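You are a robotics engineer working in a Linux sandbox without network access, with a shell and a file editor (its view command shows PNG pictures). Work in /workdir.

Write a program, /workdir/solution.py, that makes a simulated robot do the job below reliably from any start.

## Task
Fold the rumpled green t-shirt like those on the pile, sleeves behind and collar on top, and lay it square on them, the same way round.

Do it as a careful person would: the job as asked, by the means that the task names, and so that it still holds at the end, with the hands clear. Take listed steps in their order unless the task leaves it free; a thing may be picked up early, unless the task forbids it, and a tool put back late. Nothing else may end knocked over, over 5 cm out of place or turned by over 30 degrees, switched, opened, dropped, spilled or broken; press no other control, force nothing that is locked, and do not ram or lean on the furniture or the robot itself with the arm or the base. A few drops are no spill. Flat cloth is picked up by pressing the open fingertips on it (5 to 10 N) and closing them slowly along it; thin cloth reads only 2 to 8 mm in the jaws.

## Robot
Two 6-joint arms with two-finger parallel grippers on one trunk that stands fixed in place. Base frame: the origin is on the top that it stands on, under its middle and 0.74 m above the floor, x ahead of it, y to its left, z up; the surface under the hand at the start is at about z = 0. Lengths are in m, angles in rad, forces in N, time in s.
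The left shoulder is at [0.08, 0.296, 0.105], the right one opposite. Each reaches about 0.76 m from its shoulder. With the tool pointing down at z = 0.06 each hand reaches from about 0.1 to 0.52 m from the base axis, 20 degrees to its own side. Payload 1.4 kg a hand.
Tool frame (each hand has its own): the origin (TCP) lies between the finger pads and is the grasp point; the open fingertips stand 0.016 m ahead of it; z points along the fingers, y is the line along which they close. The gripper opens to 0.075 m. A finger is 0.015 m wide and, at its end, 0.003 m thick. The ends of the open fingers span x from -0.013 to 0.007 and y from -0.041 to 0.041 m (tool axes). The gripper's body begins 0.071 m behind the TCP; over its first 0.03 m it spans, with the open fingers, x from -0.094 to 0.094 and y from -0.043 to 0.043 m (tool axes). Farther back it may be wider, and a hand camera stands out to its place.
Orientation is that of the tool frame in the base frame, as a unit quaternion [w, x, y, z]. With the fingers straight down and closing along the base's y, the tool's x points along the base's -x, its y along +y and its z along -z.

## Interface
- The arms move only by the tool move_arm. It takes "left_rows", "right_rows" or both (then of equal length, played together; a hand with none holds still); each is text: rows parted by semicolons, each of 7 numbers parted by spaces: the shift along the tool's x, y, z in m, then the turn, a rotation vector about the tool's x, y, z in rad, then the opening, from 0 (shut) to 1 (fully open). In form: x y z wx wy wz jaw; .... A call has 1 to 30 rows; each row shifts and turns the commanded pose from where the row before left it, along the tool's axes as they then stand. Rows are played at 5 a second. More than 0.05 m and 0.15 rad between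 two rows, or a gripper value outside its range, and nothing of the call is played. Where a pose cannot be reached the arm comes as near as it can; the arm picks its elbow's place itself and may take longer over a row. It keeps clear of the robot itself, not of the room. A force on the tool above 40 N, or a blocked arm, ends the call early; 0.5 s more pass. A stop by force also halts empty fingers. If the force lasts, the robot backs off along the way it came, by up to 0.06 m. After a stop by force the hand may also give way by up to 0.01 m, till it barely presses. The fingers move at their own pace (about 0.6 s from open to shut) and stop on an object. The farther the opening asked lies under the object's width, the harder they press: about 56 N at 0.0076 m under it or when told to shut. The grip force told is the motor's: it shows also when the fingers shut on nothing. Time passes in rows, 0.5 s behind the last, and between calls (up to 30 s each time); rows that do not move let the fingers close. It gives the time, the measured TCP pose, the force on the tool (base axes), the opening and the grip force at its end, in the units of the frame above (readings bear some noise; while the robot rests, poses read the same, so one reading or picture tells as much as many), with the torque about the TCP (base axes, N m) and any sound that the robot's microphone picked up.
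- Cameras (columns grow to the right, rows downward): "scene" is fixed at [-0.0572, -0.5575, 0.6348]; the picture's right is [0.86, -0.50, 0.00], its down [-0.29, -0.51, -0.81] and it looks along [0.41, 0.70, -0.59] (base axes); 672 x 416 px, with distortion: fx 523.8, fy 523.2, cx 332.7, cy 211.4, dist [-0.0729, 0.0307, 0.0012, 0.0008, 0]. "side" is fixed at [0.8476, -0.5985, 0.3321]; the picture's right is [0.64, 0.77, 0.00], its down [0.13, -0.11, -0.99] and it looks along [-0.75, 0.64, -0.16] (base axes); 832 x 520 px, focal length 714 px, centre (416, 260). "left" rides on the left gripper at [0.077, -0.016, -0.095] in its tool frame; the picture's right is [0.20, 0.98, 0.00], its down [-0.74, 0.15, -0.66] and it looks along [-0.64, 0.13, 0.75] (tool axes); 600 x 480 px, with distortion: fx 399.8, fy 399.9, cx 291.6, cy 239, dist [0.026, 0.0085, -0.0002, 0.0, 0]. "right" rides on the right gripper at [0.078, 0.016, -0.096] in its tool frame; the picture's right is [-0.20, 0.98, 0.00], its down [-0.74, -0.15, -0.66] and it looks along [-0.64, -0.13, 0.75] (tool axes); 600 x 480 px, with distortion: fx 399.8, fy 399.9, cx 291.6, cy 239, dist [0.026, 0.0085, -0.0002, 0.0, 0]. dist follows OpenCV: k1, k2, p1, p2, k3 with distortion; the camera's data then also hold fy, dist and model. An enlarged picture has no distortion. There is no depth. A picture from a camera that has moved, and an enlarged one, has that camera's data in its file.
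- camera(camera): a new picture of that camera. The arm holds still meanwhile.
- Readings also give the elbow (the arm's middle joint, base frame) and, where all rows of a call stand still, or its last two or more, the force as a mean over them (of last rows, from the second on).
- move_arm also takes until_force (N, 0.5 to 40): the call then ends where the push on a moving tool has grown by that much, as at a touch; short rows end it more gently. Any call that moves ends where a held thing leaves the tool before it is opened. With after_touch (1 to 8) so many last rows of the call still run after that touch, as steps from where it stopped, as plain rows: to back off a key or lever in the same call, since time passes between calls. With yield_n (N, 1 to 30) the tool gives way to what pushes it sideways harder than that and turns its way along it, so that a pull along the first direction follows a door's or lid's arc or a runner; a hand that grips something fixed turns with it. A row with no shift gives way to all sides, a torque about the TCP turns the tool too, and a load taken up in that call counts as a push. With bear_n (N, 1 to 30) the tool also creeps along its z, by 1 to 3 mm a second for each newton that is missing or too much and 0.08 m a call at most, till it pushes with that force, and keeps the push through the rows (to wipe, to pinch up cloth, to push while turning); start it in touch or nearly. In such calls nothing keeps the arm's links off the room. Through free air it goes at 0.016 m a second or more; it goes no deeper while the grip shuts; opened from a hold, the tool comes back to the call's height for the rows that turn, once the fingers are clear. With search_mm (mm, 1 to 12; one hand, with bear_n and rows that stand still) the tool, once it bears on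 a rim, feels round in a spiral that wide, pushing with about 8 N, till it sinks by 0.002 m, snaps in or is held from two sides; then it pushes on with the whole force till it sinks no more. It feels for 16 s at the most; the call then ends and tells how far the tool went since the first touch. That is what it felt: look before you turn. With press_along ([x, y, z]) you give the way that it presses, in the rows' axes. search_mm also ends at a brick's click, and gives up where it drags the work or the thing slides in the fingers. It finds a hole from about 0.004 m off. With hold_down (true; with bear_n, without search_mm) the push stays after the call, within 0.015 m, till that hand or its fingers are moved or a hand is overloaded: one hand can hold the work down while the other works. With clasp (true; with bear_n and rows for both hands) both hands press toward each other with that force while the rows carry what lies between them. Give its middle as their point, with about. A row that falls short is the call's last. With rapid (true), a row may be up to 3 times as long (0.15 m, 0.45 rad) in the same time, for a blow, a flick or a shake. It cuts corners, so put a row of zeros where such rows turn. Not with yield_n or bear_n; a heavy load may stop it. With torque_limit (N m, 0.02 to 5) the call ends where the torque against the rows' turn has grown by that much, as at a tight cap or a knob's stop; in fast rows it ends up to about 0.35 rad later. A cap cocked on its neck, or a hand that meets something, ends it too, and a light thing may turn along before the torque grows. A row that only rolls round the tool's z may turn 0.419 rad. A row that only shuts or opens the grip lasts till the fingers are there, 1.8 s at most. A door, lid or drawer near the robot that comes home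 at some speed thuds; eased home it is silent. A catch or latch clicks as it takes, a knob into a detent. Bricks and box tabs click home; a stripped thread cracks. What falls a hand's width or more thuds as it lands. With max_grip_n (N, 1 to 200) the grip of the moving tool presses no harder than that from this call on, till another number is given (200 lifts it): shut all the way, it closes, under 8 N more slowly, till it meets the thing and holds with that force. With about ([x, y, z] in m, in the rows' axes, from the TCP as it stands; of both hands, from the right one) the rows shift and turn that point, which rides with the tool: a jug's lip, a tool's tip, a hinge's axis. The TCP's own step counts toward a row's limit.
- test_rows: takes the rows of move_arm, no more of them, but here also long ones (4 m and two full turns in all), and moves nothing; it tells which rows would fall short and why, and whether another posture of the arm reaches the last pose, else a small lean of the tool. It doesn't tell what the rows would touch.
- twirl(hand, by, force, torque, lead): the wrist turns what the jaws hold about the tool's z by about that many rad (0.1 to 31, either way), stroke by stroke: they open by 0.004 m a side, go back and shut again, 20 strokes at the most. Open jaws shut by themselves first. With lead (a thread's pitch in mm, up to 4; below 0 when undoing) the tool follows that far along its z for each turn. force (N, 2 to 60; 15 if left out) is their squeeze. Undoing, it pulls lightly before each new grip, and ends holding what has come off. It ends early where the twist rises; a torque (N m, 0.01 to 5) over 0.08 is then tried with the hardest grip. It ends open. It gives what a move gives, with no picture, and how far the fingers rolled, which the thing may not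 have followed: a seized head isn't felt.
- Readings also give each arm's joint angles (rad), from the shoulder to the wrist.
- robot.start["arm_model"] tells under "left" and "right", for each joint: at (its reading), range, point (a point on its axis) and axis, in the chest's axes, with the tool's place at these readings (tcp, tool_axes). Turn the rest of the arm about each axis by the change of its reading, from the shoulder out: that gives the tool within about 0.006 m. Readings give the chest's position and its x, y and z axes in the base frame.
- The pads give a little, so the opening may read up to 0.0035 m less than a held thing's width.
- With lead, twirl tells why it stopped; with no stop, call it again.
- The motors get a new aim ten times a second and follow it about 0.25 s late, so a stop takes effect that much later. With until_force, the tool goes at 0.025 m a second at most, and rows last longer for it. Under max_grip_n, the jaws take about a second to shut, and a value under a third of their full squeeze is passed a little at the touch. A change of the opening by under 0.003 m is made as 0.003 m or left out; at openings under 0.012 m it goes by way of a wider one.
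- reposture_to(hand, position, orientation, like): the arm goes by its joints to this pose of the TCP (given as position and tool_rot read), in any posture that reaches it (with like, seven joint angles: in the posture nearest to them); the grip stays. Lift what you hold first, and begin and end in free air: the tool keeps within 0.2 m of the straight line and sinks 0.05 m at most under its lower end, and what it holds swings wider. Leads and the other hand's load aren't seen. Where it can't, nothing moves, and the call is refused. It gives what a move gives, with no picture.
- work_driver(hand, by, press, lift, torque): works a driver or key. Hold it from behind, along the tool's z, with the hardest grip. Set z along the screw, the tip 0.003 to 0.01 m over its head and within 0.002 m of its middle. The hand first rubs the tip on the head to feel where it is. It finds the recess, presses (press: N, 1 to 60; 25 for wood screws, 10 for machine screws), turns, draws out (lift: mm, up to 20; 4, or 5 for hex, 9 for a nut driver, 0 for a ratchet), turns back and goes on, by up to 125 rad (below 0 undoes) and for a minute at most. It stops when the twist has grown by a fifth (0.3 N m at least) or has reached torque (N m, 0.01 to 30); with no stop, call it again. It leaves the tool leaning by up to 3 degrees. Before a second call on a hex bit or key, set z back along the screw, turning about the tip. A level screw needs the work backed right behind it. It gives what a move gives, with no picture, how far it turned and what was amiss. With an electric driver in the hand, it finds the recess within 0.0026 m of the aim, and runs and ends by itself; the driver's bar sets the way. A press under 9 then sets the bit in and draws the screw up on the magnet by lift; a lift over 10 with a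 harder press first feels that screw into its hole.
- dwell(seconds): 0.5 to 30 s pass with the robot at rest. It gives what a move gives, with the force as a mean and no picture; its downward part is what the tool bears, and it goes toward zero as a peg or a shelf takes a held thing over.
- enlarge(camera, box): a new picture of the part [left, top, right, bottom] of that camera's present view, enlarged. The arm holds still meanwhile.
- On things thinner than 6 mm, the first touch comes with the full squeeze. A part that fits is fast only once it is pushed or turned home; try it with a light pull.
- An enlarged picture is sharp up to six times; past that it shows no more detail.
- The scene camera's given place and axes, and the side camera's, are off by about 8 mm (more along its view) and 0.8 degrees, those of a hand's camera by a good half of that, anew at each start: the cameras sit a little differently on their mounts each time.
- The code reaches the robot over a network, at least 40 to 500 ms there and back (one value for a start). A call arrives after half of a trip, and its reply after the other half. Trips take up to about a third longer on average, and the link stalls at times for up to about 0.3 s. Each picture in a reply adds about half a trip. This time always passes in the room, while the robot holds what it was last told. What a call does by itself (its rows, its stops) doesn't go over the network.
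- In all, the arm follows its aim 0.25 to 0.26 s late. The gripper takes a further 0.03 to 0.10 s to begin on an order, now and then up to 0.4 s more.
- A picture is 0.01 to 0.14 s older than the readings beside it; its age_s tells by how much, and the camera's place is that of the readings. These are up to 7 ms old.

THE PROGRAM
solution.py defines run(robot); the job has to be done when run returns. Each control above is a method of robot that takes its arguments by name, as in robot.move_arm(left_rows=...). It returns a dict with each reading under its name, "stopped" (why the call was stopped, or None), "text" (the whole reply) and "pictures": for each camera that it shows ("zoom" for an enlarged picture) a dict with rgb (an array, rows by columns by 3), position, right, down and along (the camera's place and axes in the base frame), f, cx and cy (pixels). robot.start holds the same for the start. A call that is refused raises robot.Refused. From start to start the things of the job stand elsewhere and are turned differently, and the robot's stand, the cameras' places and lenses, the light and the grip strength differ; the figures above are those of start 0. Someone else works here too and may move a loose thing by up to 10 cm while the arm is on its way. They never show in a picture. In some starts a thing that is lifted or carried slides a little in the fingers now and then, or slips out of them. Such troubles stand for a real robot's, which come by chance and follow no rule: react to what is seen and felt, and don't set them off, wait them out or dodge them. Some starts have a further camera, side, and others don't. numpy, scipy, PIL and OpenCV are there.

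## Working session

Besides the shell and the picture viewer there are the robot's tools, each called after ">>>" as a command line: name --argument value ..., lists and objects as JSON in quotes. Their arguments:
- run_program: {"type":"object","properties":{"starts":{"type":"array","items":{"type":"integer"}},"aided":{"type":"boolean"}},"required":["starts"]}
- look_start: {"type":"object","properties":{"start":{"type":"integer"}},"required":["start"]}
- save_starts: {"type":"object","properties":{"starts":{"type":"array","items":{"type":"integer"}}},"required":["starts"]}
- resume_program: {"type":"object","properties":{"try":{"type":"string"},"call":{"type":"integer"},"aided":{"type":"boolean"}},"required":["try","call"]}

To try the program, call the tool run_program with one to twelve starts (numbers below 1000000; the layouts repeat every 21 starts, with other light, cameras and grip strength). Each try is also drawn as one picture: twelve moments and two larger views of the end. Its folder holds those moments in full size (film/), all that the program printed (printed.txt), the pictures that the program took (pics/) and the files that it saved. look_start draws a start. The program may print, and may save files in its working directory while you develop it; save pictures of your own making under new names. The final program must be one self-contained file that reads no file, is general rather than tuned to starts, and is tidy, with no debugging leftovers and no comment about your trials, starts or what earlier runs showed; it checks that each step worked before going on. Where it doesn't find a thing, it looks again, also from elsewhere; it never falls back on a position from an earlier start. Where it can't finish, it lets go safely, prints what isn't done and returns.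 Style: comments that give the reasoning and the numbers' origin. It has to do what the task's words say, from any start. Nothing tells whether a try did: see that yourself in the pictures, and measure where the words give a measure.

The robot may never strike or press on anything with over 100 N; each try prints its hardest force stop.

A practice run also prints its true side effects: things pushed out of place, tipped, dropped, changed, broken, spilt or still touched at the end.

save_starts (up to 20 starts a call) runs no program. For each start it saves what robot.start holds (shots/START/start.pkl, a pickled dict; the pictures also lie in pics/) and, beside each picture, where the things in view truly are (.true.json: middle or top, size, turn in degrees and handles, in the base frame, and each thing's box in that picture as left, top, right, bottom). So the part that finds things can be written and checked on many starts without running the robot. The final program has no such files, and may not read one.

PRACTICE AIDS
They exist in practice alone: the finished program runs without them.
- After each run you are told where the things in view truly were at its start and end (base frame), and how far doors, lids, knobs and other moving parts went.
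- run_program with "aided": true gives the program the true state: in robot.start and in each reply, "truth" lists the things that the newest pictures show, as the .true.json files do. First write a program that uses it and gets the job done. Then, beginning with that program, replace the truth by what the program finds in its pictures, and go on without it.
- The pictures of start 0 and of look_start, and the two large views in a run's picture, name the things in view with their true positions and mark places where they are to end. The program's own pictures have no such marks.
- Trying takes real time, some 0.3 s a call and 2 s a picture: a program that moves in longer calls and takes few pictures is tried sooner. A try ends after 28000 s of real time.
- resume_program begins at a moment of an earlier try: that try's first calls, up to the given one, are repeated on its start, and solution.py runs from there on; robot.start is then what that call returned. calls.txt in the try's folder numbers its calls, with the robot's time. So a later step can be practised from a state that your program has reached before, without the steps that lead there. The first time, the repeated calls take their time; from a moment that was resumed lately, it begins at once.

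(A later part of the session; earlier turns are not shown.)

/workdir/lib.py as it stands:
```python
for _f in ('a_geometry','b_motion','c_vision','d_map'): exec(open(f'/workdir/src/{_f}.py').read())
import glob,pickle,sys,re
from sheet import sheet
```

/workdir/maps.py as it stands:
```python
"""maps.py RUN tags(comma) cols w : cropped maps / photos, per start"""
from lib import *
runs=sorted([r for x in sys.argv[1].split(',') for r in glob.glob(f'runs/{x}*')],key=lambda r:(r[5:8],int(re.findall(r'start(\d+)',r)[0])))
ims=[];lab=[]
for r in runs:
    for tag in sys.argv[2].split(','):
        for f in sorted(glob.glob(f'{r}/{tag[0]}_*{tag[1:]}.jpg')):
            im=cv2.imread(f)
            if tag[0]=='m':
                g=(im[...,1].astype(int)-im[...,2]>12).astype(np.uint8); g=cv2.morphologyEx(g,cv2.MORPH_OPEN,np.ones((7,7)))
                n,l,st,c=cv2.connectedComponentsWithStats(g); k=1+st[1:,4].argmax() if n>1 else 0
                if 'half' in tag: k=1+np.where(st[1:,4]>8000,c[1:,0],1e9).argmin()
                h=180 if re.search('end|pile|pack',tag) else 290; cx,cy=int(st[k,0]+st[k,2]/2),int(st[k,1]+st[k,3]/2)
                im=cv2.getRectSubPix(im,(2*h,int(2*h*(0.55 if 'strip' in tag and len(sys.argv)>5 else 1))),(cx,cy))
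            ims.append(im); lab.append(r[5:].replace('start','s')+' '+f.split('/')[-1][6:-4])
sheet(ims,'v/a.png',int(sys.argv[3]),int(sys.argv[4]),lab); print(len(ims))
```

```bash
cd /workdir; for s in 4 2 10 11 13; do echo == $s; grep -n "^shut\|^gaps\|pinch miss\|^differs\|^lay\|^confirmed" runs/046_start$s/log.txt | cut -c1-170; done
```

```text
== 4
19:confirmed [0.95 1.   0.77 0.8  0.97 0.97 0.85 0.94 0.98 0.9  0.99 0.95 0.99 0.94]
23:differs 0 0 3828
24:differs 0 0 4072
33:   pinch miss {'left': array([ 3., -2.,  6.]), 'right': array([ 2., -0.,  7.])}
35:shut 0.0022 0.0022
37:gaps 0.0022 0.0022
49:lay [ 0.288 -0.164  0.   ] 78.0 0.0051 0.411 [np.float64(0.388), np.float64(0.403), np.float64(0.397), np.float64(0.414), np.float64(0.394)]
53:differs 0 0 3951
54:differs 0 0 1477
61:   pinch miss {'left': array([ 1., -0.,  8.]), 'right': array([ 3.,  2., 13.])}
63:shut 0.0022 0.0033
65:gaps 0.0022 0.0033
77:lay [ 0.273 -0.164  0.   ] 75.8 0.0022 0.409 [np.float64(0.386), np.float64(0.402), np.float64(0.399), np.float64(0.413), np.float64(0.396)]
78:lay [ 0.273 -0.164  0.   ] 75.8 0.0022 0.409 [np.float64(0.386), np.float64(0.402), np.float64(0.399), np.float64(0.413), np.float64(0.396)]
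80:differs 0 0 3225
81:differs 0 0 3370
93:   pinch miss {'left': array([ 2., -3., 11.]), 'right': array([4., 1., 8.])}
95:shut 0.0019 0.003
97:gaps 0.0019 0.003
107:lay [ 0.331 -0.02   0.   ] 72.3 0.004 0.219 [np.float64(0.184), np.float64(0.208), np.float64(0.215), np.float64(0.223), np.float64(0.207)]
108:lay [ 0.331 -0.02   0.   ] 72.3 0.004 0.219 [np.float64(0.184), np.float64(0.208), np.float64(0.215), np.float64(0.223), np.float64(0.207)]
140:lay [ 0.331 -0.02   0.   ] 72.3 0.004 0.219 [np.float64(0.184), np.float64(0.208), np.float64(0.215), np.float64(0.223), np.float64(0.207)]
142:differs 0 0 3785
143:differs 0 0 3002
155:   pinch miss {'left': array([ 3., -2.,  5.]), 'right': array([2., 3., 7.])}
157:shut 0.0074 0.0037
159:gaps 0.0074 0.0551
169:   pinch miss {'right': array([ -7., -11.,   6.])}
171:shut 0.0074 0.0
173:gaps 0.0074 0.0544
184:   pinch miss {'right': array([ -7., -13.,   6.])}
186:shut 0.0074 0.0
188:gaps 0.0074 0.0548
197:lay [ 0.317 -0.004  0.   ] 71.1 0.0046 0.218 [np.float64(0.175), np.float64(0.204), np.float64(0.213), np.float64(0.219), np.float64(0.205)]
198:lay [ 0.317 -0.004  0.   ] 71.1 0.0046 0.218 [np.float64(0.175), np.float64(0.204), np.float64(0.213), np.float64(0.219), np.float64(0.205)]
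204:lay [ 0.317 -0.004  0.   ] 71.1 0.0046 0.218 [np.float64(0.175), np.float64(0.204), np.float64(0.213), np.float64(0.219), np.float64(0.205)]
206:differs 0 0 3871
207:differs 0 0 2970
218:   pinch miss {'left': array([ 3., -4.,  5.]), 'right': array([2., 1., 8.])}
220:shut 0.0059 0.003
222:gaps 0.0059 0.0548
231:   pinch miss {'right': array([ -7., -13.,   7.])}
233:shut 0.0059 0.0
235:gaps 0.0059 0.0548
246:   pinch miss {'right': array([ -5., -11.,   6.])}
248:shut 0.0059 0.0
250:gaps 0.0059 0.0548
259:lay [0.304 0.008 0.   ] 69.9 0.007 0.213 [np.float64(0.189), np.float64(0.198), np.float64(0.214), np.float64(0.217), np.float64(0.204)]
260:lay [0.304 0.008 0.   ] 69.9 0.007 0.213 [np.float64(0.189), np.float64(0.198), np.float64(0.214), np.float64(0.217), np.float64(0.204)]
266:lay [0.304 0.008 0.   ] 69.9 0.007 0.213 [np.float64(0.189), np.float64(0.198), np.float64(0.214), np.float64(0.217), np.float64(0.204)]
268:differs 0 0 3715
269:differs 0 0 2953
280:   pinch miss {'left': array([ 4., -2.,  5.]), 'right': array([0., 2., 8.])}
282:shut 0.0063 0.003
284:gaps 0.0063 0.0548
295:   pinch miss {'right': array([ -6., -15.,   7.])}
297:shut 0.0063 0.0
299:gaps 0.0063 0.0551
309:   pinch miss {'right': array([ -5., -11.,   7.])}
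311:shut 0.0063 0.0
313:gaps 0.0063 0.0548
322:lay [0.284 0.023 0.   ] 67.7 0.008 0.21 [np.float64(0.188), np.float64(0.195), np.float64(0.214), np.float64(0.215), np.float64(0.205)]
== 2
19:confirmed [1.   1.   0.86 0.95 0.98 0.99 0.86 0.98 1.   0.97 1.   0.95 0.98 0.95]
23:differs 0 0 3426
24:differs 0 0 3709
33:   pinch miss {'left': array([ 0., -1.,  3.]), 'right': array([1., 1., 4.])}
35:shut 0.0033 0.0036
37:gaps 0.0033 0.0036
49:lay [ 0.274 -0.161  0.   ] 77.9 0.0028 0.429 [np.float64(0.401), np.float64(0.426), np.float64(0.418), np.float64(0.427), np.float64(0.408)]
50:lay [ 0.274 -0.161  0.   ] 77.9 0.0028 0.429 [np.float64(0.401), np.float64(0.426), np.float64(0.418), np.float64(0.427), np.float64(0.408)]
52:differs 0 0 3114
53:differs 0 0 2897
66:   pinch miss {'left': array([ 1., -4.,  8.]), 'right': array([2., 4., 6.])}
68:shut 0.0 0.0036
70:gaps 0.03 0.0036
80:   pinch miss {'left': array([ 1., -3.,  8.])}
82:shut 0.0015 0.0036
84:gaps 0.0294 0.0036
95:   pinch miss {'left': array([ 2., -5.,  8.])}
97:shut 0.0018 0.0036
99:gaps 0.0018 0.0036
109:lay [ 0.353 -0.031  0.   ] 74.5 0.0043 0.231 [np.float64(0.207), np.float64(0.23), np.float64(0.218), np.float64(0.231), np.float64(0.209)]
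110:lay [ 0.353 -0.031  0.   ] 74.5 0.0043 0.231 [np.float64(0.207), np.float64(0.23), np.float64(0.218), np.float64(0.231), np.float64(0.209)]
146:lay [ 0.353 -0.031  0.   ] 74.5 0.0043 0.231 [np.float64(0.207), np.float64(0.23), np.float64(0.218), np.float64(0.231), np.float64(0.209)]
148:differs 0 0 3523
149:differs 0 0 2985
162:   pinch miss {'left': array([ 1., -2.,  4.]), 'right': array([0., 0., 4.])}
164:shut 0.006 0.0036
166:gaps 0.006 0.0549
176:   pinch miss {'right': array([-3., -4.,  3.])}
178:shut 0.006 0.0033
180:gaps 0.006 0.0549
190:   pinch miss {'right': array([ -9., -11.,   3.])}
192:shut 0.006 0.0
194:gaps 0.006 0.0552
203:lay [ 0.341 -0.022  0.   ] 72.2 0.0073 0.227 [np.float64(0.203), np.float64(0.215), np.float64(0.217), np.float64(0.221), np.float64(0.206)]
204:lay [ 0.341 -0.022  0.   ] 72.2 0.0073 0.227 [np.float64(0.203), np.float64(0.215), np.float64(0.217), np.float64(0.221), np.float64(0.206)]
210:lay [ 0.341 -0.022  0.   ] 72.2 0.0073 0.227 [np.float64(0.203), np.float64(0.215), np.float64(0.217), np.float64(0.221), np.float64(0.206)]
212:differs 0 0 3623
213:differs 0 0 2921
221:   pinch miss {'left': array([ 2., -1.,  2.]), 'right': array([3., 6., 5.])}
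223:shut 0.0087 0.0048
225:gaps 0.0072 0.0054
== 10
19:confirmed [1.   0.99 0.83 0.93 0.94 1.   0.86 0.87 0.97 0.99 1.   0.92 0.99 0.91]
23:differs 0 0 4083
24:differs 0 0 4397
34:   pinch miss {'left': array([ 2., -2.,  5.]), 'right': array([3., 1., 4.])}
36:shut 0.0029 0.002
38:gaps 0.0027 0.002
50:lay [ 0.275 -0.169  0.   ] 79.4 0.0015 0.416 [np.float64(0.395), np.float64(0.403), np.float64(0.403), np.float64(0.424), np.float64(0.41)]
51:lay [ 0.275 -0.169  0.   ] 79.4 0.0015 0.416 [np.float64(0.395), np.float64(0.403), np.float64(0.403), np.float64(0.424), np.float64(0.41)]
53:differs 0 0 3296
54:differs 0 0 3452
73:   pinch miss {'left': array([ 1., -5.,  9.]), 'right': array([-3., -3.,  6.])}
75:shut 0.0026 0.0036
77:gaps 0.0026 0.0036
87:lay [ 0.343 -0.031  0.   ] 74.3 0.0042 0.226 [np.float64(0.205), np.float64(0.222), np.float64(0.228), np.float64(0.229), np.float64(0.214)]
88:lay [ 0.343 -0.031  0.   ] 74.3 0.0042 0.226 [np.float64(0.205), np.float64(0.222), np.float64(0.228), np.float64(0.229), np.float64(0.214)]
138:lay [ 0.343 -0.031  0.   ] 74.3 0.0042 0.226 [np.float64(0.205), np.float64(0.222), np.float64(0.228), np.float64(0.229), np.float64(0.214)]
140:differs 0 0 3916
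141:differs 0 0 3225
152:   pinch miss {'left': array([ 1., -2.,  4.]), 'right': array([1., 4., 7.])}
154:shut 0.007 0.0034
156:gaps 0.0066 0.0547
166:   pinch miss {'right': array([-0., -1.,  4.])}
168:shut 0.0066 0.0032
170:gaps 0.0066 0.0547
180:   pinch miss {'right': array([ -8., -11.,   4.])}
182:shut 0.0066 0.0007
184:gaps 0.0066 0.0546
193:lay [ 0.316 -0.018  0.   ] 70.4 0.0056 0.231 [np.float64(0.208), np.float64(0.222), np.float64(0.23), np.float64(0.227), np.float64(0.213)]
194:lay [ 0.316 -0.018  0.   ] 70.4 0.0056 0.231 [np.float64(0.208), np.float64(0.222), np.float64(0.23), np.float64(0.227), np.float64(0.213)]
200:lay [ 0.316 -0.018  0.   ] 70.4 0.0056 0.231 [np.float64(0.208), np.float64(0.222), np.float64(0.23), np.float64(0.227), np.float64(0.213)]
202:differs 0 0 3915
203:differs 3 0 3312
215:   pinch miss {'left': array([ 3., -2.,  4.]), 'right': array([2., 4., 7.])}
217:shut 0.0075 0.006
219:gaps 0.0071 0.0058
== 11
19:confirmed [0.98 0.99 0.83 0.75 0.96 0.98 0.86 0.91 0.96 0.97 1.   0.79 0.92 0.96]
23:differs 0 0 4416
24:differs 0 0 3853
34:   pinch miss {'left': array([-0., -0.,  7.]), 'right': array([2., 2., 1.])}
36:shut 0.0021 0.0021
38:gaps 0.0021 0.0021
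50:lay [ 0.285 -0.167  0.   ] 78.5 0.0011 0.417 [np.float64(0.397), np.float64(0.414), np.float64(0.4), np.float64(0.42), np.float64(0.402)]
51:lay [ 0.285 -0.167  0.   ] 78.5 0.0011 0.417 [np.float64(0.397), np.float64(0.414), np.float64(0.4), np.float64(0.42), np.float64(0.402)]
53:differs 0 0 3913
54:differs 0 0 2969
63:   pinch miss {'left': array([ 4., -6., 10.]), 'right': array([4., 4., 4.])}
65:shut 0.0024 0.0032
67:gaps 0.0024 0.0032
77:lay [ 0.343 -0.031  0.   ] 72.6 0.0035 0.225 [np.float64(0.212), np.float64(0.227), np.float64(0.214), np.float64(0.224), np.float64(0.212)]
78:lay [ 0.343 -0.031  0.   ] 72.6 0.0035 0.225 [np.float64(0.212), np.float64(0.227), np.float64(0.214), np.float64(0.224), np.float64(0.212)]
112:lay [ 0.343 -0.031  0.   ] 72.6 0.0035 0.225 [np.float64(0.212), np.float64(0.227), np.float64(0.214), np.float64(0.224), np.float64(0.212)]
114:differs 9 0 4269
115:differs 0 0 2742
122:   pinch miss {'left': array([-0., -0.,  5.]), 'right': array([3., 6., 5.])}
124:shut 0.0059 0.0038
126:gaps 0.0059 0.0553
137:   pinch miss {'right': array([ 1., -1.,  2.])}
139:shut 0.0059 0.0053
141:gaps 0.0059 0.0053
== 13
19:confirmed [0.97 0.98 0.83 0.89 0.98 1.   0.88 0.91 0.97 0.92 0.98 0.94 0.96 0.96]
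23:differs 0 0 3973
24:differs 0 0 4432
32:   pinch miss {'left': array([ 1., -1.,  8.]), 'right': array([2., 2., 6.])}
34:shut 0.0022 0.0022
36:gaps 0.0022 0.0022
48:lay [ 0.288 -0.171  0.   ] 79.5 0.0017 0.416 [np.float64(0.397), np.float64(0.413), np.float64(0.4), np.float64(0.418), np.float64(0.403)]
49:lay [ 0.288 -0.171  0.   ] 79.5 0.0017 0.416 [np.float64(0.397), np.float64(0.413), np.float64(0.4), np.float64(0.418), np.float64(0.403)]
51:differs 0 0 3478
52:differs 0 0 3697
61:   pinch miss {'left': array([ 2., -5., 11.]), 'right': array([5., 3., 9.])}
63:shut 0.0029 0.0032
65:gaps 0.0029 0.0032
75:lay [ 0.339 -0.028  0.   ] 73.4 0.0051 0.22 [np.float64(0.203), np.float64(0.218), np.float64(0.208), np.float64(0.22), np.float64(0.203)]
76:lay [ 0.339 -0.028  0.   ] 73.4 0.0051 0.22 [np.float64(0.203), np.float64(0.218), np.float64(0.208), np.float64(0.22), np.float64(0.203)]
94:lay [ 0.339 -0.028  0.   ] 73.4 0.0051 0.22 [np.float64(0.203), np.float64(0.218), np.float64(0.208), np.float64(0.22), np.float64(0.203)]
96:differs 0 0 3919
97:differs 0 0 3454
108:   pinch miss {'left': array([ 1., -2.,  6.]), 'right': array([3., 4., 7.])}
110:shut 0.0068 0.0047
112:gaps 0.0068 0.0054
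```

```bash
cd /workdir; python maps.py 046_start0,046_start18 mspread,mhalve 6 300
```

```text
16
```

View /workdir/v/a.png

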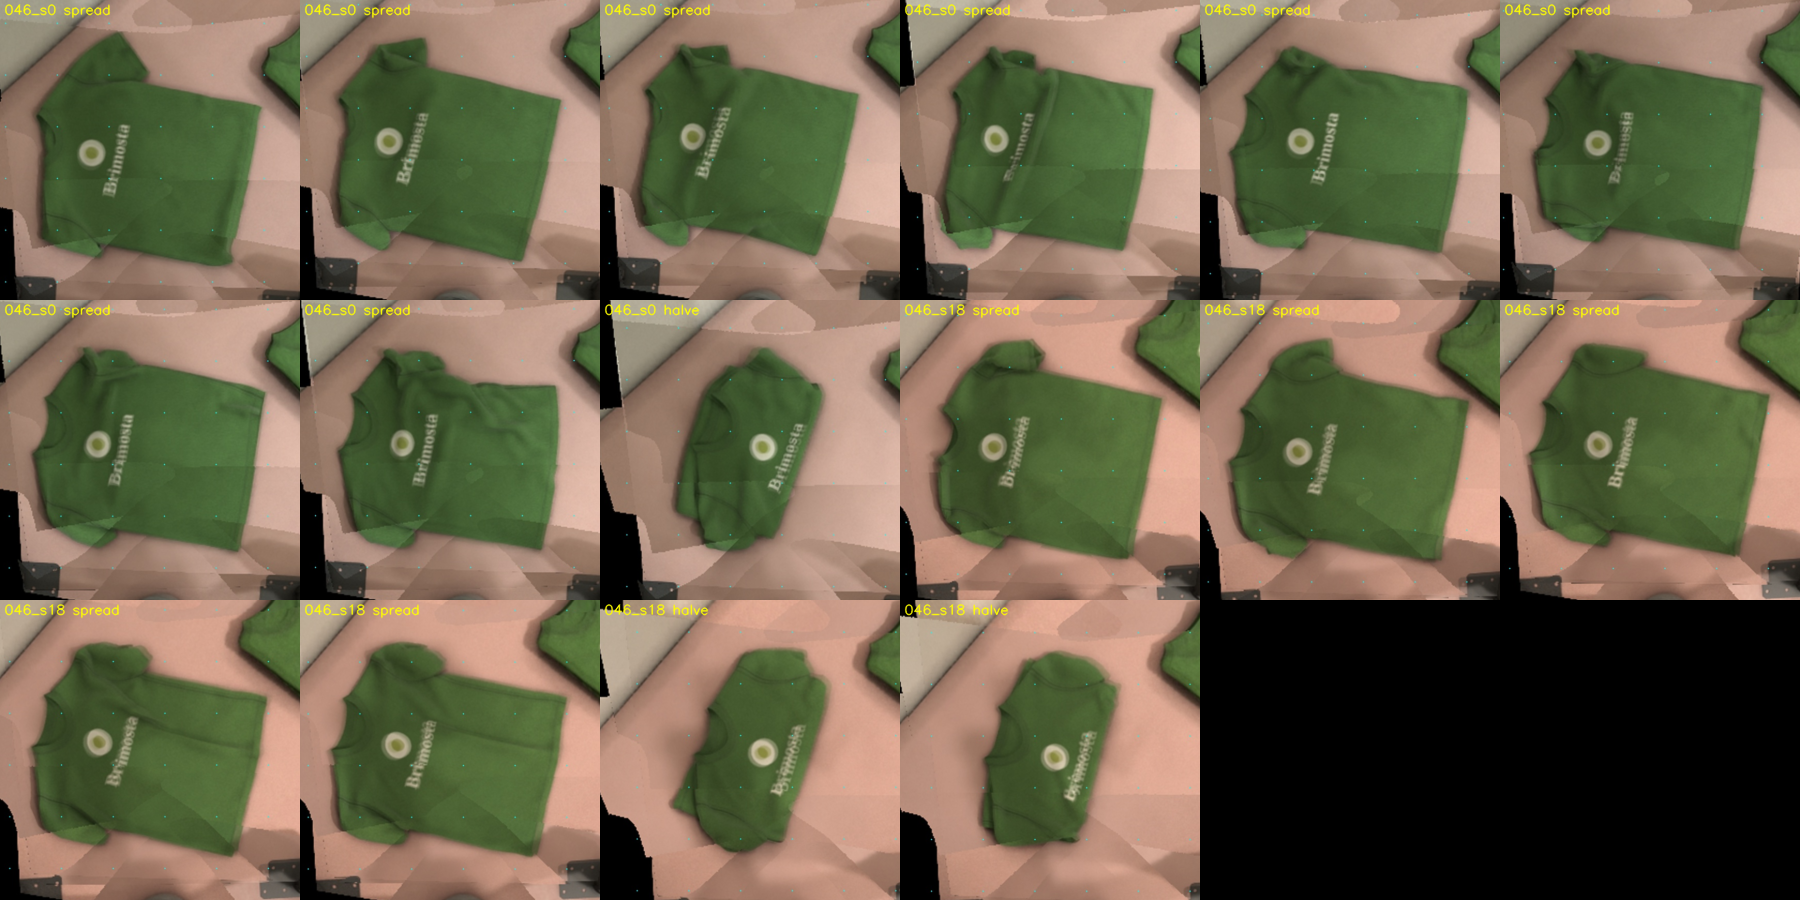

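```bash
cd /workdir; sed -n 140,196p runs/046_start4/log.txt | cut -c1-200; echo; sed -n 148,196p runs/046_start2/log.txt | cut -c1-200
```

```text
lay [ 0.331 -0.02   0.   ] 72.3 0.004 0.219 [np.float64(0.184), np.float64(0.208), np.float64(0.215), np.float64(0.223), np.float64(0.207)]
[143] 4s t=255.9 n=26   | l [287 172 105] F[0 0 2] g74.7/0 | r [241  31 109] F[ 0 -1  1] g74.7/0
differs 0 0 3785
differs 0 0 3002
[146] 3s t=257.8 n=3   | l [286 166  22] F[-1  1  1] g54.8/0 | r [243  32  22] F[0 2 2] g54.8/0
[147] 5s t=258.6 n=1   | l [287 169  21] F[0 0 1] g54.8/0 | r [243  31  21] F[0 1 1] g54.8/0
[148] 9s t=260.0 n=4 {'bear_n': 8}  | l [289 169  10] F[ 0 -1  4] g54.8/0
[149] 8s t=261.4 n=4 {'bear_n': 8}  | l [290 168   8] F[-1  1  8] g54.4/0
[150] 9s t=262.8 n=4 {'bear_n': 8}  | r [245  34  12] F[-1 -2  4] g54.8/0
[151] 8s t=264.2 n=4 {'bear_n': 8}  | r [248  39  11] F[-1  0  6] g54.8/0
[152] 5s t=265.0 n=1   | r [243  31  22] F[2 4 0] g54.8/0
[153] 5s t=265.8 n=1   | r [236  20  19] F[ 1  2 -2] g54.8/0
[154] 8s t=267.2 n=4 {'bear_n': 8}  | r [239  24  16] F[0 0 1] g54.8/0
[155] 9s t=268.7 n=4 {'bear_n': 8}  | r [241  29  11] F[-2 -2  4] g54.8/0
[156] 11s t=270.1 n=4 {'bear_n': 8}  | r [245  34  10] F[-1 -1  6] g54.8/0
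   pinch miss {'left': array([ 3., -2.,  5.]), 'right': array([2., 3., 7.])}
[157] 28s t=273.3 n=1 {'max_grip_n': 25}  | l [303 163   9] F[ 0 -1  6] g7.4/26 | r [251  38  11] F[-1 -1  6] g3.7/24
shut 0.0074 0.0037
[158] 14s t=274.6 n=1   | l [287 172  30] F[ 0  0 -1] g7.4/24 | r [240  24  25] F[ 0  1 -1] g55.1/0
gaps 0.0074 0.0551
[159] 7s t=275.4 n=1   | r [243  30  25] F[-2 -4 -1] g55.1/0
[160] 7s t=276.3 n=1   | r [243  31  22] F[-1 -2  1] g55.1/0
[161] 11s t=277.7 n=4 {'bear_n': 10}  | r [245  36  11] F[ 0 -1  4] g55.1/0
[162] 12s t=279.1 n=4 {'bear_n': 10}  | r [251  43  10] F[ 0 -2  6] g55.1/0
[163] 8s t=280.1 n=1   | r [244  33  18] F[2 3 0] g55.1/0
[164] 6s t=280.9 n=1   | r [234  17  19] F[ 0 -1 -1] g55.1/0
[165] 11s t=282.3 n=4 {'bear_n': 10}  | r [236  20  12] F[0 0 1] g55.1/0
[166] 12s t=283.8 n=4 {'bear_n': 10}  | r [236  20   9] F[ 0 -1 10] g55.1/0
[167] 11s t=285.2 n=4 {'bear_n': 10}  | r [236  20   9] F[ 1  0 11] g55.1/0
   pinch miss {'right': array([ -7., -11.,   6.])}
[168] 33s t=288.9 n=1 {'max_grip_n': 25}  | r [237  26   9] F[-2 -3  9] g0.0/18
shut 0.0074 0.0
[169] 10s t=290.2 n=1   | r [234  17  23] F[-1  0 -2] g54.4/0
gaps 0.0074 0.0544
[170] 7s t=291.0 n=1   | r [245  34  28] F[-3 -3 -1] g54.4/0
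[171] 7s t=291.8 n=1   | r [245  33  24] F[0 2 1] g54.4/0
[172] 7s t=292.6 n=1   | r [242  30  18] F[1 0 1] g54.4/0
[173] 11s t=294.0 n=4 {'bear_n': 10}  | r [245  36  11] F[ 1 -1  5] g54.4/0
[174] 10s t=295.4 n=4 {'bear_n': 10}  | r [249  43  10] F[ 0 -1  7] g54.4/0
[175] 6s t=296.3 n=1   | r [242  32  16] F[ 3  4 -1] g54.4/0
[176] 7s t=297.1 n=1   | r [234  14  18] F[-1 -2 -2] g54.4/0
[177] 11s t=298.5 n=4 {'bear_n': 10}  | r [237  19  11] F[ 0 -1  2] g54.4/0
[178] 11s t=299.9 n=4 {'bear_n': 10}  | r [236  18   9] F[-1 -2 10] g54.4/0
[179] 10s t=301.3 n=4 {'bear_n': 10}  | r [236  18   9] F[ 0 -2 11] g54.4/0
   pinch miss {'right': array([ -7., -13.,   6.])}
[180] 25s t=304.9 n=1 {'max_grip_n': 25}  | r [238  23   9] F[ 0 -1  8] g0.0/32
shut 0.0074 0.0
[181] 6s t=305.8 n=1   | r [234  15  21] F[-2 -1 -2] g54.8/0
gaps 0.0074 0.0548
[182] 5s t=306.6 n=1   | l [288 171  32] F[ 0  1 -1] g7.4/24
[183] 6s t=307.8 n=1   | l [287 171  32] F[ 0  0 -2] g74.7/0 | r [234  16  23] F[ 1  1 -2] g74.7/0
[184] 1s t=309.0 n=3   | l [289 172 132] F[-3  2 -3] g74.7/0 | r [236  15 121] F[-2 -2 -2] g74.7/0
[185] 4s t=313.6 n=20   | l [256 301 296] F[ 0 -2 -3] g74.7/0 | r [ 257 -300  302] F[1 2 0] g74.7/0
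[186] 2s t=316.4 n=10   | l [254 302 298] F[ 1  0 -2] g74.7/0 | r [ 165 -130  364] F[ 1 -1  2] g74.7/0
[188] 1s t=318.3 n=4   | l [254 301 298] F[0 0 0] g74.7/0 | r [300 -64 393] F[-2  0 -5] g74.7/0
[190] 2s t=321.2 n=10   | l [168 130 360] F[0 2 1] g74.7/0 | r [ 255 -301  298] F[ 0 -2  3] g74.7/0
[192] 1s t=322.8 n=4   | l [300  62 392] F[-2  1 -5] g74.7/0 | r [ 255 -303  297] F[1 1 1] g74.7/0

differs 0 0 3523
differs 0 0 2985
[149] 3s t=256.8 n=3   | l [312 154  20] F[ 2 -2  2] g54.9/0 | r [273  14  22] F[1 1 0] g55.2/0
[150] 9s t=258.3 n=4 {'bear_n': 8}  | l [312 153   9] F[0 1 2] g54.9/0
[151] 10s t=259.8 n=4 {'bear_n': 8}  | l [312 153   7] F[0 0 7] g54.9/0
[152] 11s t=261.3 n=4 {'bear_n': 8}  | l [312 153   7] F[0 0 9] g54.9/0
[153] 11s t=262.7 n=4 {'bear_n': 8}  | r [274  16  11] F[0 0 2] g55.2/0
[154] 11s t=264.3 n=4 {'bear_n': 8}  | r [277  20   8] F[ 0 -1  6] g54.9/0
[155] 11s t=265.8 n=4 {'bear_n': 8}  | r [278  22   8] F[0 0 8] g54.9/0
[156] 6s t=266.7 n=1   | r [272  14  17] F[ 3  3 -1] g55.2/0
[157] 6s t=267.6 n=1   | r [265   4  20] F[ 1  0 -2] g55.2/0
[158] 10s t=269.0 n=4 {'bear_n': 8}  | r [267   6  16] F[-2 -1  1] g55.2/0
[159] 11s t=270.5 n=4 {'bear_n': 8}  | r [268   9   7] F[0 0 2] g54.9/0
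[160] 11s t=272.0 n=4 {'bear_n': 8}  | r [272  14   7] F[ 0 -2  6] g54.9/0
   pinch miss {'left': array([ 1., -2.,  4.]), 'right': array([0., 0., 4.])}
[161] 31s t=276.1 n=1 {'max_grip_n': 25}  | l [311 153   6] F[-2  1  9] g6.0/26 | r [278  19   7] F[-1 -2  5] g3.6/27
shut 0.006 0.0036
[162] 13s t=277.5 n=1   | l [307 155  23] F[ 1  0 -2] g6.0/26 | r [268   7  22] F[ 2  0 -1] g54.9/0
gaps 0.006 0.0549
[163] 8s t=278.6 n=1   | r [272  11  26] F[-3 -4 -1] g54.9/0
[164] 7s t=279.4 n=1   | r [270  12  21] F[ 0 -2  0] g54.9/0
[165] 11s t=280.9 n=4 {'bear_n': 10}  | r [273  17   9] F[ 0 -1  2] g54.9/0
[166] 8s t=282.4 n=4 {'bear_n': 10}  | r [278  23   7] F[1 0 7] g54.9/0
[167] 6s t=283.3 n=1   | r [273  19  19] F[ 3  2 -1] g54.9/0
[168] 5s t=284.2 n=1   | r [263   3  19] F[ 2  3 -1] g54.9/0
[169] 9s t=285.7 n=4 {'bear_n': 10}  | r [264   5  11] F[0 0 2] g54.9/0
[170] 9s t=287.2 n=4 {'bear_n': 10}  | r [269  10   6] F[1 1 7] g54.9/0
[171] 8s t=288.7 n=4 {'bear_n': 10}  | r [269  10   6] F[ 0  0 11] g54.9/0
   pinch miss {'right': array([-3., -4.,  3.])}
[172] 24s t=292.5 n=1 {'max_grip_n': 25}  | r [277  17   7] F[-1 -1  6] g3.3/24
shut 0.006 0.0033
[173] 10s t=293.9 n=1   | r [266   5  20] F[3 1 0] g54.9/0
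gaps 0.006 0.0549
[174] 6s t=294.8 n=1   | r [271  12  25] F[-2 -4 -1] g54.9/0
[175] 5s t=295.7 n=1   | r [271  12  19] F[-2 -3  1] g54.9/0
[176] 9s t=297.2 n=4 {'bear_n': 10}  | r [274  18   8] F[0 0 3] g54.9/0
[177] 11s t=298.7 n=4 {'bear_n': 10}  | r [280  25   7] F[ 0 -1  6] g54.9/0
[178] 7s t=299.6 n=1   | r [274  19  18] F[ 2  1 -1] g54.9/0
[179] 5s t=300.6 n=1   | r [264   3  22] F[3 3 0] g54.9/0
[180] 10s t=302.2 n=4 {'bear_n': 10}  | r [262   3  11] F[1 2 1] g54.9/0
[181] 9s t=303.8 n=4 {'bear_n': 10}  | r [263   3   5] F[ 1 -1  8] g54.9/0
[182] 9s t=305.2 n=4 {'bear_n': 10}  | r [263   3   6] F[ 0 -2 11] g54.9/0
   pinch miss {'right': array([ -9., -11.,   3.])}
[183] 23s t=308.9 n=1 {'max_grip_n': 25}  | r [262   6   5] F[-2 -2  9] g0.0/46
shut 0.006 0.0
[184] 9s t=310.4 n=1   | r [258  -1  17] F[ 1  1 -2] g55.2/0
gaps 0.006 0.0552
[185] 5s t=311.3 n=1   | l [308 155  26] F[-2  0 -1] g6.0/27
[186] 7s t=312.6 n=1   | l [309 154  29] F[0 0 0] g74.7/0 | r [259  -1  18] F[ 0  0 -2] g75.0/0
```

```bash
cd /workdir; for r in 042 043 044 046; do for d in runs/${r}_start*; do echo -n "$(basename $d): "; awk '/^state/{f=1} f&&/^shut/{printf "%s/%s  ", $2*1000,$3*1000}' $d/log.txt; echo -n " || "; grep "^flat\|^half" $d/printed.txt | awk '{printf "%s %s %s, ", substr($1,1,1), $2*1000,$3*1000}'; echo; done; done
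```

```text
042_start0:  || f 4.3 403, f 5.6 393, f 4.6 397, h 3.6 216, 
042_start1:  || f 1.1 416, h 2.6 225, 
042_start10:  || f 2.7 415, h 4.9 231, 
042_start12:  || f 1.4 429, h 4.2 232, 
042_start17:  || f 2.8 415, h 4.2 227, 
042_start2:  || f 2.1 417, h 4.1 235, 
042_start23:  || f 3.9 419, h 2.9 231, 
042_start3:  || f 1.6 430, h 6.2 233, 
042_start4:  || f 1 395, h 3.6 232, 
042_start6:  || f 2.1 422, h 5.2 230, 
042_start8:  || f 6.7 420, f 2.4 400, h 2.1 227, 
042_start9:  || f 12.4 391, f 4 403, h 5.6 219, 
043_start0:  || f 5.1 397, f 4.8 393, h 3.4 206, h 4.3 222, 
043_start11:  || f 6.2 413, f 6.9 406, f 5.5 411, h 6.4 394, h 5 210, 
043_start13:  || f 5.6 426, f 3.5 422, h 2.8 216, 
043_start14:  || f 3.1 424, h 4 216, 
043_start15:  || f 4.3 419, f 2 422, h 3.1 225, 
043_start16:  || f 2.6 431, h 4.2 232, 
043_start17:  || f 3.9 405, h 4.3 228, 
043_start18:  || 
043_start19:  || f 1.6 424, h 3.9 232, 
043_start20:  || f 4.7 423, f 2.6 424, h 3.6 223, 
043_start5:  || f 3.5 412, h 4.6 207, h 4 211, 
043_start7:  || f 1.1 428, h 4.2 226, 
044_start0: 5.7/5.1   || f 3.2 400, h 3.3 224, 
044_start11: 3.8/5.9   || f 3.2 409, h 4.8 226, 
044_start12: 6.1/5.1   || f 3.2 426, h 8.4 242, f 8.4 242, f 8.5 415, f 4.2 416, h 4.5 228, 
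044_start13: 3.6/4.3   || f 6.3 416, f 3 426, h 2.6 220, 
044_start14: 4.7/5.2   || f 1.1 418, h 3.6 225, 
044_start16: 5.5/5.5   || f 2.2 430, h 5.5 235, f 5.5 235, f 7.5 411, f 6 422, f 6 421, h 4 223, 
044_start18: 5.3/5   || f 4 420, f 3.5 415, h 2.9 221, 
044_start2: 5.1/5.7   || f 2.5 416, h 3.2 243, f 3.2 243, f 3.5 418, h 5.5 234, 
044_start21: 6.5/5.8   || f 7.3 397, f 6.5 399, f 3.8 393, h 6.3 220, 
044_start39: 5.6/4.5   || f 4.7 417, f 5 417, h 4.6 213, 
044_start5: 6.1/5.1   || f 2.8 416, h 4.7 226, 
044_start7: 6.3/5.6   || f 2.9 421, h 4.9 233, f 4.9 233, f 11 233, f 3 417, h 3.4 225, 
046_start0:  || f 5.2 395, f 5.8 390, f 7.3 377, f 8.7 359, h 5.7 216, f 5.7 216, f 7.5 413, f 7.8 399, f 7 404, f 12.3 383, 
046_start1: 5.1/5.6   || f 3.3 416, h 5.6 228, 
046_start10: 7/3.4  6.6/3.2  6.6/0.7  7.5/6   || f 1.5 416, h 4.2 226, h 5.6 231, 
046_start11: 5.9/3.8  5.9/5.3   || f 1.1 417, h 3.5 225, 
046_start13: 6.8/4.7   || f 1.7 416, h 5.1 220, 
046_start17: 5.9/6.2   || f 3.6 411, h 4.6 226, 
046_start18: 8.4/4.6   || f 3.9 393, h 3.7 207, f 3.7 207, f 5.8 414, f 5.4 413, f 8.3 404, f 7.5 404, h 3.5 208, 
046_start2: 6/3.6  6/3.3  6/0  8.7/4.8   || f 2.8 429, h 4.3 231, h 7.3 227, 
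046_start3: 5.6/5.9   || f 5.1 426, f 2.9 422, h 3.8 232, 
046_start4: 7.4/3.7  7.4/0  7.4/0  5.9/3  5.9/0  5.9/0  6.3/3  6.3/0  6.3/0   || f 5.1 411, f 2.2 409, h 4 219, h 4.6 218, h 7 213, h 8 210, 
046_start5: 5.8/4.2  5.8/6.4   || f 3.1 421, h 1.7 219, 
046_start9: 6.2/4.8   || f 3.4 405, h 5.7 226, 
```

```bash
cd /workdir; cat off.py; cat t32.py; grep -n "shoulders\|^print\|^shut\|^lay\|pinch miss\|    spread\|    halve" runs/046_start0/log.txt | cut -c1-330; ls runs/046_start0 runs/046_start0/film
```

```text
"""offline rebuild of a dev run's views"""
import pickle,glob,json,re,ast,os,sys,numpy as np,cv2
G={}; exec(open('/workdir/solution.py').read(),G); globals().update({k:v for k,v in G.items() if not k.startswith('__')})
G['log']=G['say']=lambda *a:None
def runs(a): return sorted([r for x in a.split(',') for r in glob.glob(f'/workdir/runs/{x}*')],key=lambda r:(r[14:17],int(re.findall(r'start(\d+)',r)[0])))
class Run:
    def __init__(s,r):
        s.r=r; s.name=r.split('/')[-1]; D=pickle.load(open(sorted(glob.glob(r+'/state_*.pkl'))[0],'rb')); s.arms={}
        for h in HANDS: a=s.arms[h]=Arm.__new__(Arm); a.__dict__.update(D['arms'][h])
        s.read=pickle.load(open(r+'/readings.pkl','rb')); s.log=open(r+'/log.txt').read(); s.ns=sorted(s.read)
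        s.files=dict(zip(s.ns,[f for f in sorted(glob.glob(r+'/pics/*.json')) if re.search(r'_(left|right)\.json',f) and '/000_' not in f]))
    def view(s,n):
        f=s.files[n]; p=json.load(open(f)); p['rgb']=cv2.imread(f[:-4]+'png')[...,::-1].copy(); h,q=s.read[n]; assert h in f
        return View(s.arms[h],q,p)
    def marks(s,tag): return sorted(int(f.split('/m_')[1][:3]) for f in glob.glob(f'{s.r}/m_*_{tag}.jpg'))
    def before(s,n,k): return [s.view(m) for m in [m for m in s.ns if m<=n][-k:]]
    def after(s,n,k): return [s.view(m) for m in [m for m in s.ns if m>n][:k]]
    def truth(s,tag):
        return [dict(c=np.array(ast.literal_eval(m[0]))/1e3,own=np.array(ast.literal_eval(m[1]))/1e3,neck=np.array(ast.literal_eval(m[2]))/1e3) for m in re.findall(rf'    {tag} c (\[.*?\]\]) own (\[.*?\]\]) neck (\[.*?\])',s.log)]
import sys,glob,re,ast,numpy as np
for r in sorted([r for x in sys.argv[1].split(',') for r in glob.glob(f'runs/{x}*')],key=lambda r:(r[5:8],int(re.findall(r'start(\d+)',r)[0]))):
    L=open(r+'/log.txt').read().split('\n')
    out=[]
    for i,l in enumerate(L):
        m=re.match(r'    (spread|halve) c (\[.*?\]\]) own (\[.*?\]\]) neck (\[.*?\]) open (\S+) top (\S+)',l)
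        if not m: continue
        O=np.array(ast.literal_eval(m[3])); N=np.array(ast.literal_eval(m[4])); C=np.array(ast.literal_eval(m[2]))
        lay=next((x for x in L[i:i+2] if x.startswith('lay')),'')
        z=lambda p:complex(p[0],p[1]); u=(z(O[0])-z(O[1])); w=abs(u); u/=w; mid=(z(O[0])+z(O[1]))/2
        n=(z(N)-mid)/u*1j
        mm=re.match(r'lay \[\s*(\S+)\s+(\S+).*?\] (\S+) (\S+) (\S+)',lay)
        if m[1]=='spread': out.append(f"S hemw {w:.0f} neck {n.real:.0f},{n.imag:.0f} z{N[2]} open {m[5]} top {float(m[6])*1e3:.0f} | seen {mm[4] if mm else ''} {mm[5] if mm else ''} d {(float(mm[1])*1e3-mid.real) if mm else 0:.0f},{(float(mm[2])*1e3-mid.imag) if mm else 0:.0f}")
        else: out.append(f"H neck-hem {n.real:.0f},{n.imag:.0f} seen {mm[5] if mm else ''}")
    print(r[5:],' ;; '.join(out))
21:shoulders [np.float64(0.0014749526546450364), np.float64(0.0015683696074607206)] 0.23578529334304116 28.426645695461616
33:   pinch miss {'left': array([ 2., -1.,  7.]), 'right': array([3., 2., 4.])}
35:shut 0.0035 0.0022
48:    spread c [[173, 227, 2], [144, -133, 6], [441, -176, 10], [568, 116, 3]] own [[144, -133, 6], [436, -172, 2], [568, 116, 3], [179, 170, 1]] neck [353, 228, 2] open 0.9 top 0.026 mid [321, 64, 5] pile [506, -296, -44.0]
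49:lay [ 0.277 -0.154  0.   ] 78.0 0.0052 0.395 [np.float64(0.368), np.float64(0.375), np.float64(0.383), np.float64(0.411), np.float64(0.4)]
50:shoulders [np.float64(0.005585035723200548), np.float64(0.0048411093144636545)] 0.34557832133946925 -211.4819981782842
51:print 750
61:   pinch miss {'left': array([ 2., -2.,  8.]), 'right': array([ 3.,  3., 13.])}
63:shut 0.0038 0.003
76:    spread c [[164, 229, 6], [107, -116, 2], [421, -173, 2], [499, 180, 21]] own [[107, -116, 2], [421, -173, 2], [511, 107, 1], [172, 179, 2]] neck [349, 219, 2] open 0.86 top 0.032 mid [306, 73, 7] pile [506, -296, -44.0]
77:lay [ 0.257 -0.144  0.   ] 76.8 0.0058 0.39 [np.float64(0.37), np.float64(0.376), np.float64(0.376), np.float64(0.394), np.float64(0.397)]
78:shoulders [np.float64(0.0059543395616008426), np.float64(0.005566998790964443)] 0.1258492824468283 22.098877389415264
79:print 711
89:   pinch miss {'left': array([ 4., -3.,  8.]), 'right': array([ 4.,  4., 12.])}
91:shut 0.0038 0.0041
104:    spread c [[167, 229, 13], [118, -99, 2], [430, -163, 12], [500, 181, 12]] own [[118, -99, 2], [430, -161, 2], [496, 108, 1], [173, 203, 1]] neck [366, 217, 2] open 0.82 top 0.038 mid [314, 79, 7] pile [506, -296, -44.0]
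105:lay [ 0.267 -0.135  0.   ] 75.3 0.0073 0.377 [np.float64(0.357), np.float64(0.36), np.float64(0.363), np.float64(0.382), np.float64(0.379)]
106:shoulders [np.float64(0.00591056627502457), np.float64(0.005433139877187865)] 0.08266537531256267 -98.3123839948533
107:print 605
119:   pinch miss {'left': array([ 6., -3.,  8.]), 'right': array([ -9., -10.,  12.])}
121:shut 0.0038 0.0041
134:    spread c [[131, 213, 15], [139, -95, 2], [451, -134, 2], [508, 183, 12]] own [[139, -95, 2], [451, -134, 2], [498, 106, 1], [167, 221, 1]] neck [371, 217, 2] open 0.8 top 0.04 mid [322, 90, 8] pile [506, -296, -44.0]
135:lay [ 0.287 -0.118  0.   ] 79.9 0.0087 0.359 [np.float64(0.35), np.float64(0.351), np.float64(0.348), np.float64(0.349), np.float64(0.366)]
136:lay [ 0.287 -0.118  0.   ] 79.9 0.0087 0.359 [np.float64(0.35), np.float64(0.351), np.float64(0.348), np.float64(0.349), np.float64(0.366)]
151:   pinch miss {'left': array([ 1.,  2., 10.]), 'right': array([4., 3., 9.])}
153:shut 0.003 0.0046
164:    halve c [[233, 205, 8], [191, 23, 18], [488, -48, 13], [514, 126, 10]] own [[232, 187, 2], [500, 115, 1], [520, 72, 8], [181, 147, 1]] neck [402, 160, 10] open 0.48 top 0.037 mid [362, 72, 9] pile [506, -296, -44.0]
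165:lay [ 0.329 -0.032  0.   ] 70.6 0.0057 0.216 [np.float64(0.205), np.float64(0.213), np.float64(0.216), np.float64(0.217), np.float64(0.211)]
166:lay [ 0.329 -0.032  0.   ] 70.6 0.0057 0.216 [np.float64(0.205), np.float64(0.213), np.float64(0.216), np.float64(0.217), np.float64(0.211)]
167:shoulders [np.float64(0.013228703954019946), np.float64(0.010504195478709033)] 0.1290354996259268 -14.050601116291759
168:print 916
182:   pinch miss {'left': array([ 1., -0.,  8.]), 'right': array([0., 1., 9.])}
184:shut 0.0038 0.0054
197:    spread c [[174, 227, 12], [148, -142, 13], [459, -179, 3], [525, 162, 5]] own [[150, -142, 2], [455, -178, 14], [494, 172, 13], [165, 185, 1]] neck [370, 248, 2] open 0.9 top 0.034 mid [331, 62, 5] pile [506, -296, -44.0]
198:lay [ 0.295 -0.162  0.   ] 80.4 0.0075 0.413 [np.float64(0.397), np.float64(0.409), np.float64(0.409), np.float64(0.404), np.float64(0.396)]
199:shoulders [np.float64(0.006339926408184642), np.float64(0.006044350396640382)] 0.08019455287790256 -93.53308923082608
200:print 743
213:   pinch miss {'left': array([-0., -1.,  8.]), 'right': array([-9., -9., 13.])}
215:shut 0.0027 0.0043
228:    spread c [[187, 215, 8], [146, -149, 2], [462, -181, 2], [495, 180, 35]] own [[146, -149, 2], [453, -181, 8], [480, 163, 16], [181, 168, 6]] neck [362, 228, 2] open 0.86 top 0.041 mid [328, 53, 6] pile [506, -296, -44.0]
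229:lay [ 0.296 -0.166  0.   ] 82.6 0.0078 0.399 [np.float64(0.384), np.float64(0.398), np.float64(0.391), np.float64(0.386), np.float64(0.388)]
230:shoulders [np.float64(0.005954917986644197), np.float64(0.005816992714922922)] 0.12590614842842926 26.117768900202734
231:print 512
241:   pinch miss {'left': array([ 2., -2.,  8.]), 'right': array([ 4.,  3., 12.])}
243:shut 0.0027 0.0041
256:    spread c [[171, 212, 16], [139, -141, 2], [443, -177, 2], [501, 177, 24]] own [[139, -141, 2], [432, -172, 9], [476, 155, 12], [170, 148, 10]] neck [357, 241, 2] open 0.87 top 0.042 mid [322, 60, 6] pile [506, -296, -44.0]
257:lay [ 0.289 -0.158  0.   ] 81.8 0.007 0.404 [np.float64(0.384), np.float64(0.399), np.float64(0.399), np.float64(0.392), np.float64(0.39)]
258:shoulders [np.float64(0.005664231471705087), np.float64(0.005296351694504338)] 0.1249754450422888 26.570556876038097
259:print 632
269:   pinch miss {'left': array([ 1., -1.,  8.]), 'right': array([ 2.,  4., 12.])}
271:shut 0.0032 0.0043
284:    spread c [[154, 208, 12], [142, -136, 13], [455, -143, 2], [497, 185, 15]] own [[142, -136, 2], [450, -145, 12], [471, 155, 15], [161, 165, 10]] neck [362, 243, 2] open 0.84 top 0.042 mid [320, 67, 7] pile [506, -296, -44.0]
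285:lay [ 0.288 -0.146  0.   ] 84.8 0.0123 0.383 [np.float64(0.37), np.float64(0.384), np.float64(0.398), np.float64(0.379), np.float64(0.381)]
runs/046_start0:
calls.txt
film
film.png
log.txt
m_059_spread.jpg
m_084_spread.jpg
m_109_spread.jpg
m_136_spread.jpg
m_164_halve.jpg
m_193_spread.jpg
m_221_spread.jpg
m_246_spread.jpg
m_271_spread.jpg
pics
printed.txt
readings.pkl
solution.py

runs/046_start0/film:
00_0s.png
01_24s.png
02_52s.png
03_78s.png
04_103s.png
05_133s.png
06_183s.png
07_230s.png
08_292s.png
09_369s.png
10_462s.png
11_549s.png
```

```bash
cd /workdir; python maps.py 042_start0,043_start0,044_start0,044_start21 mspread 5 380
```

```text
9
```

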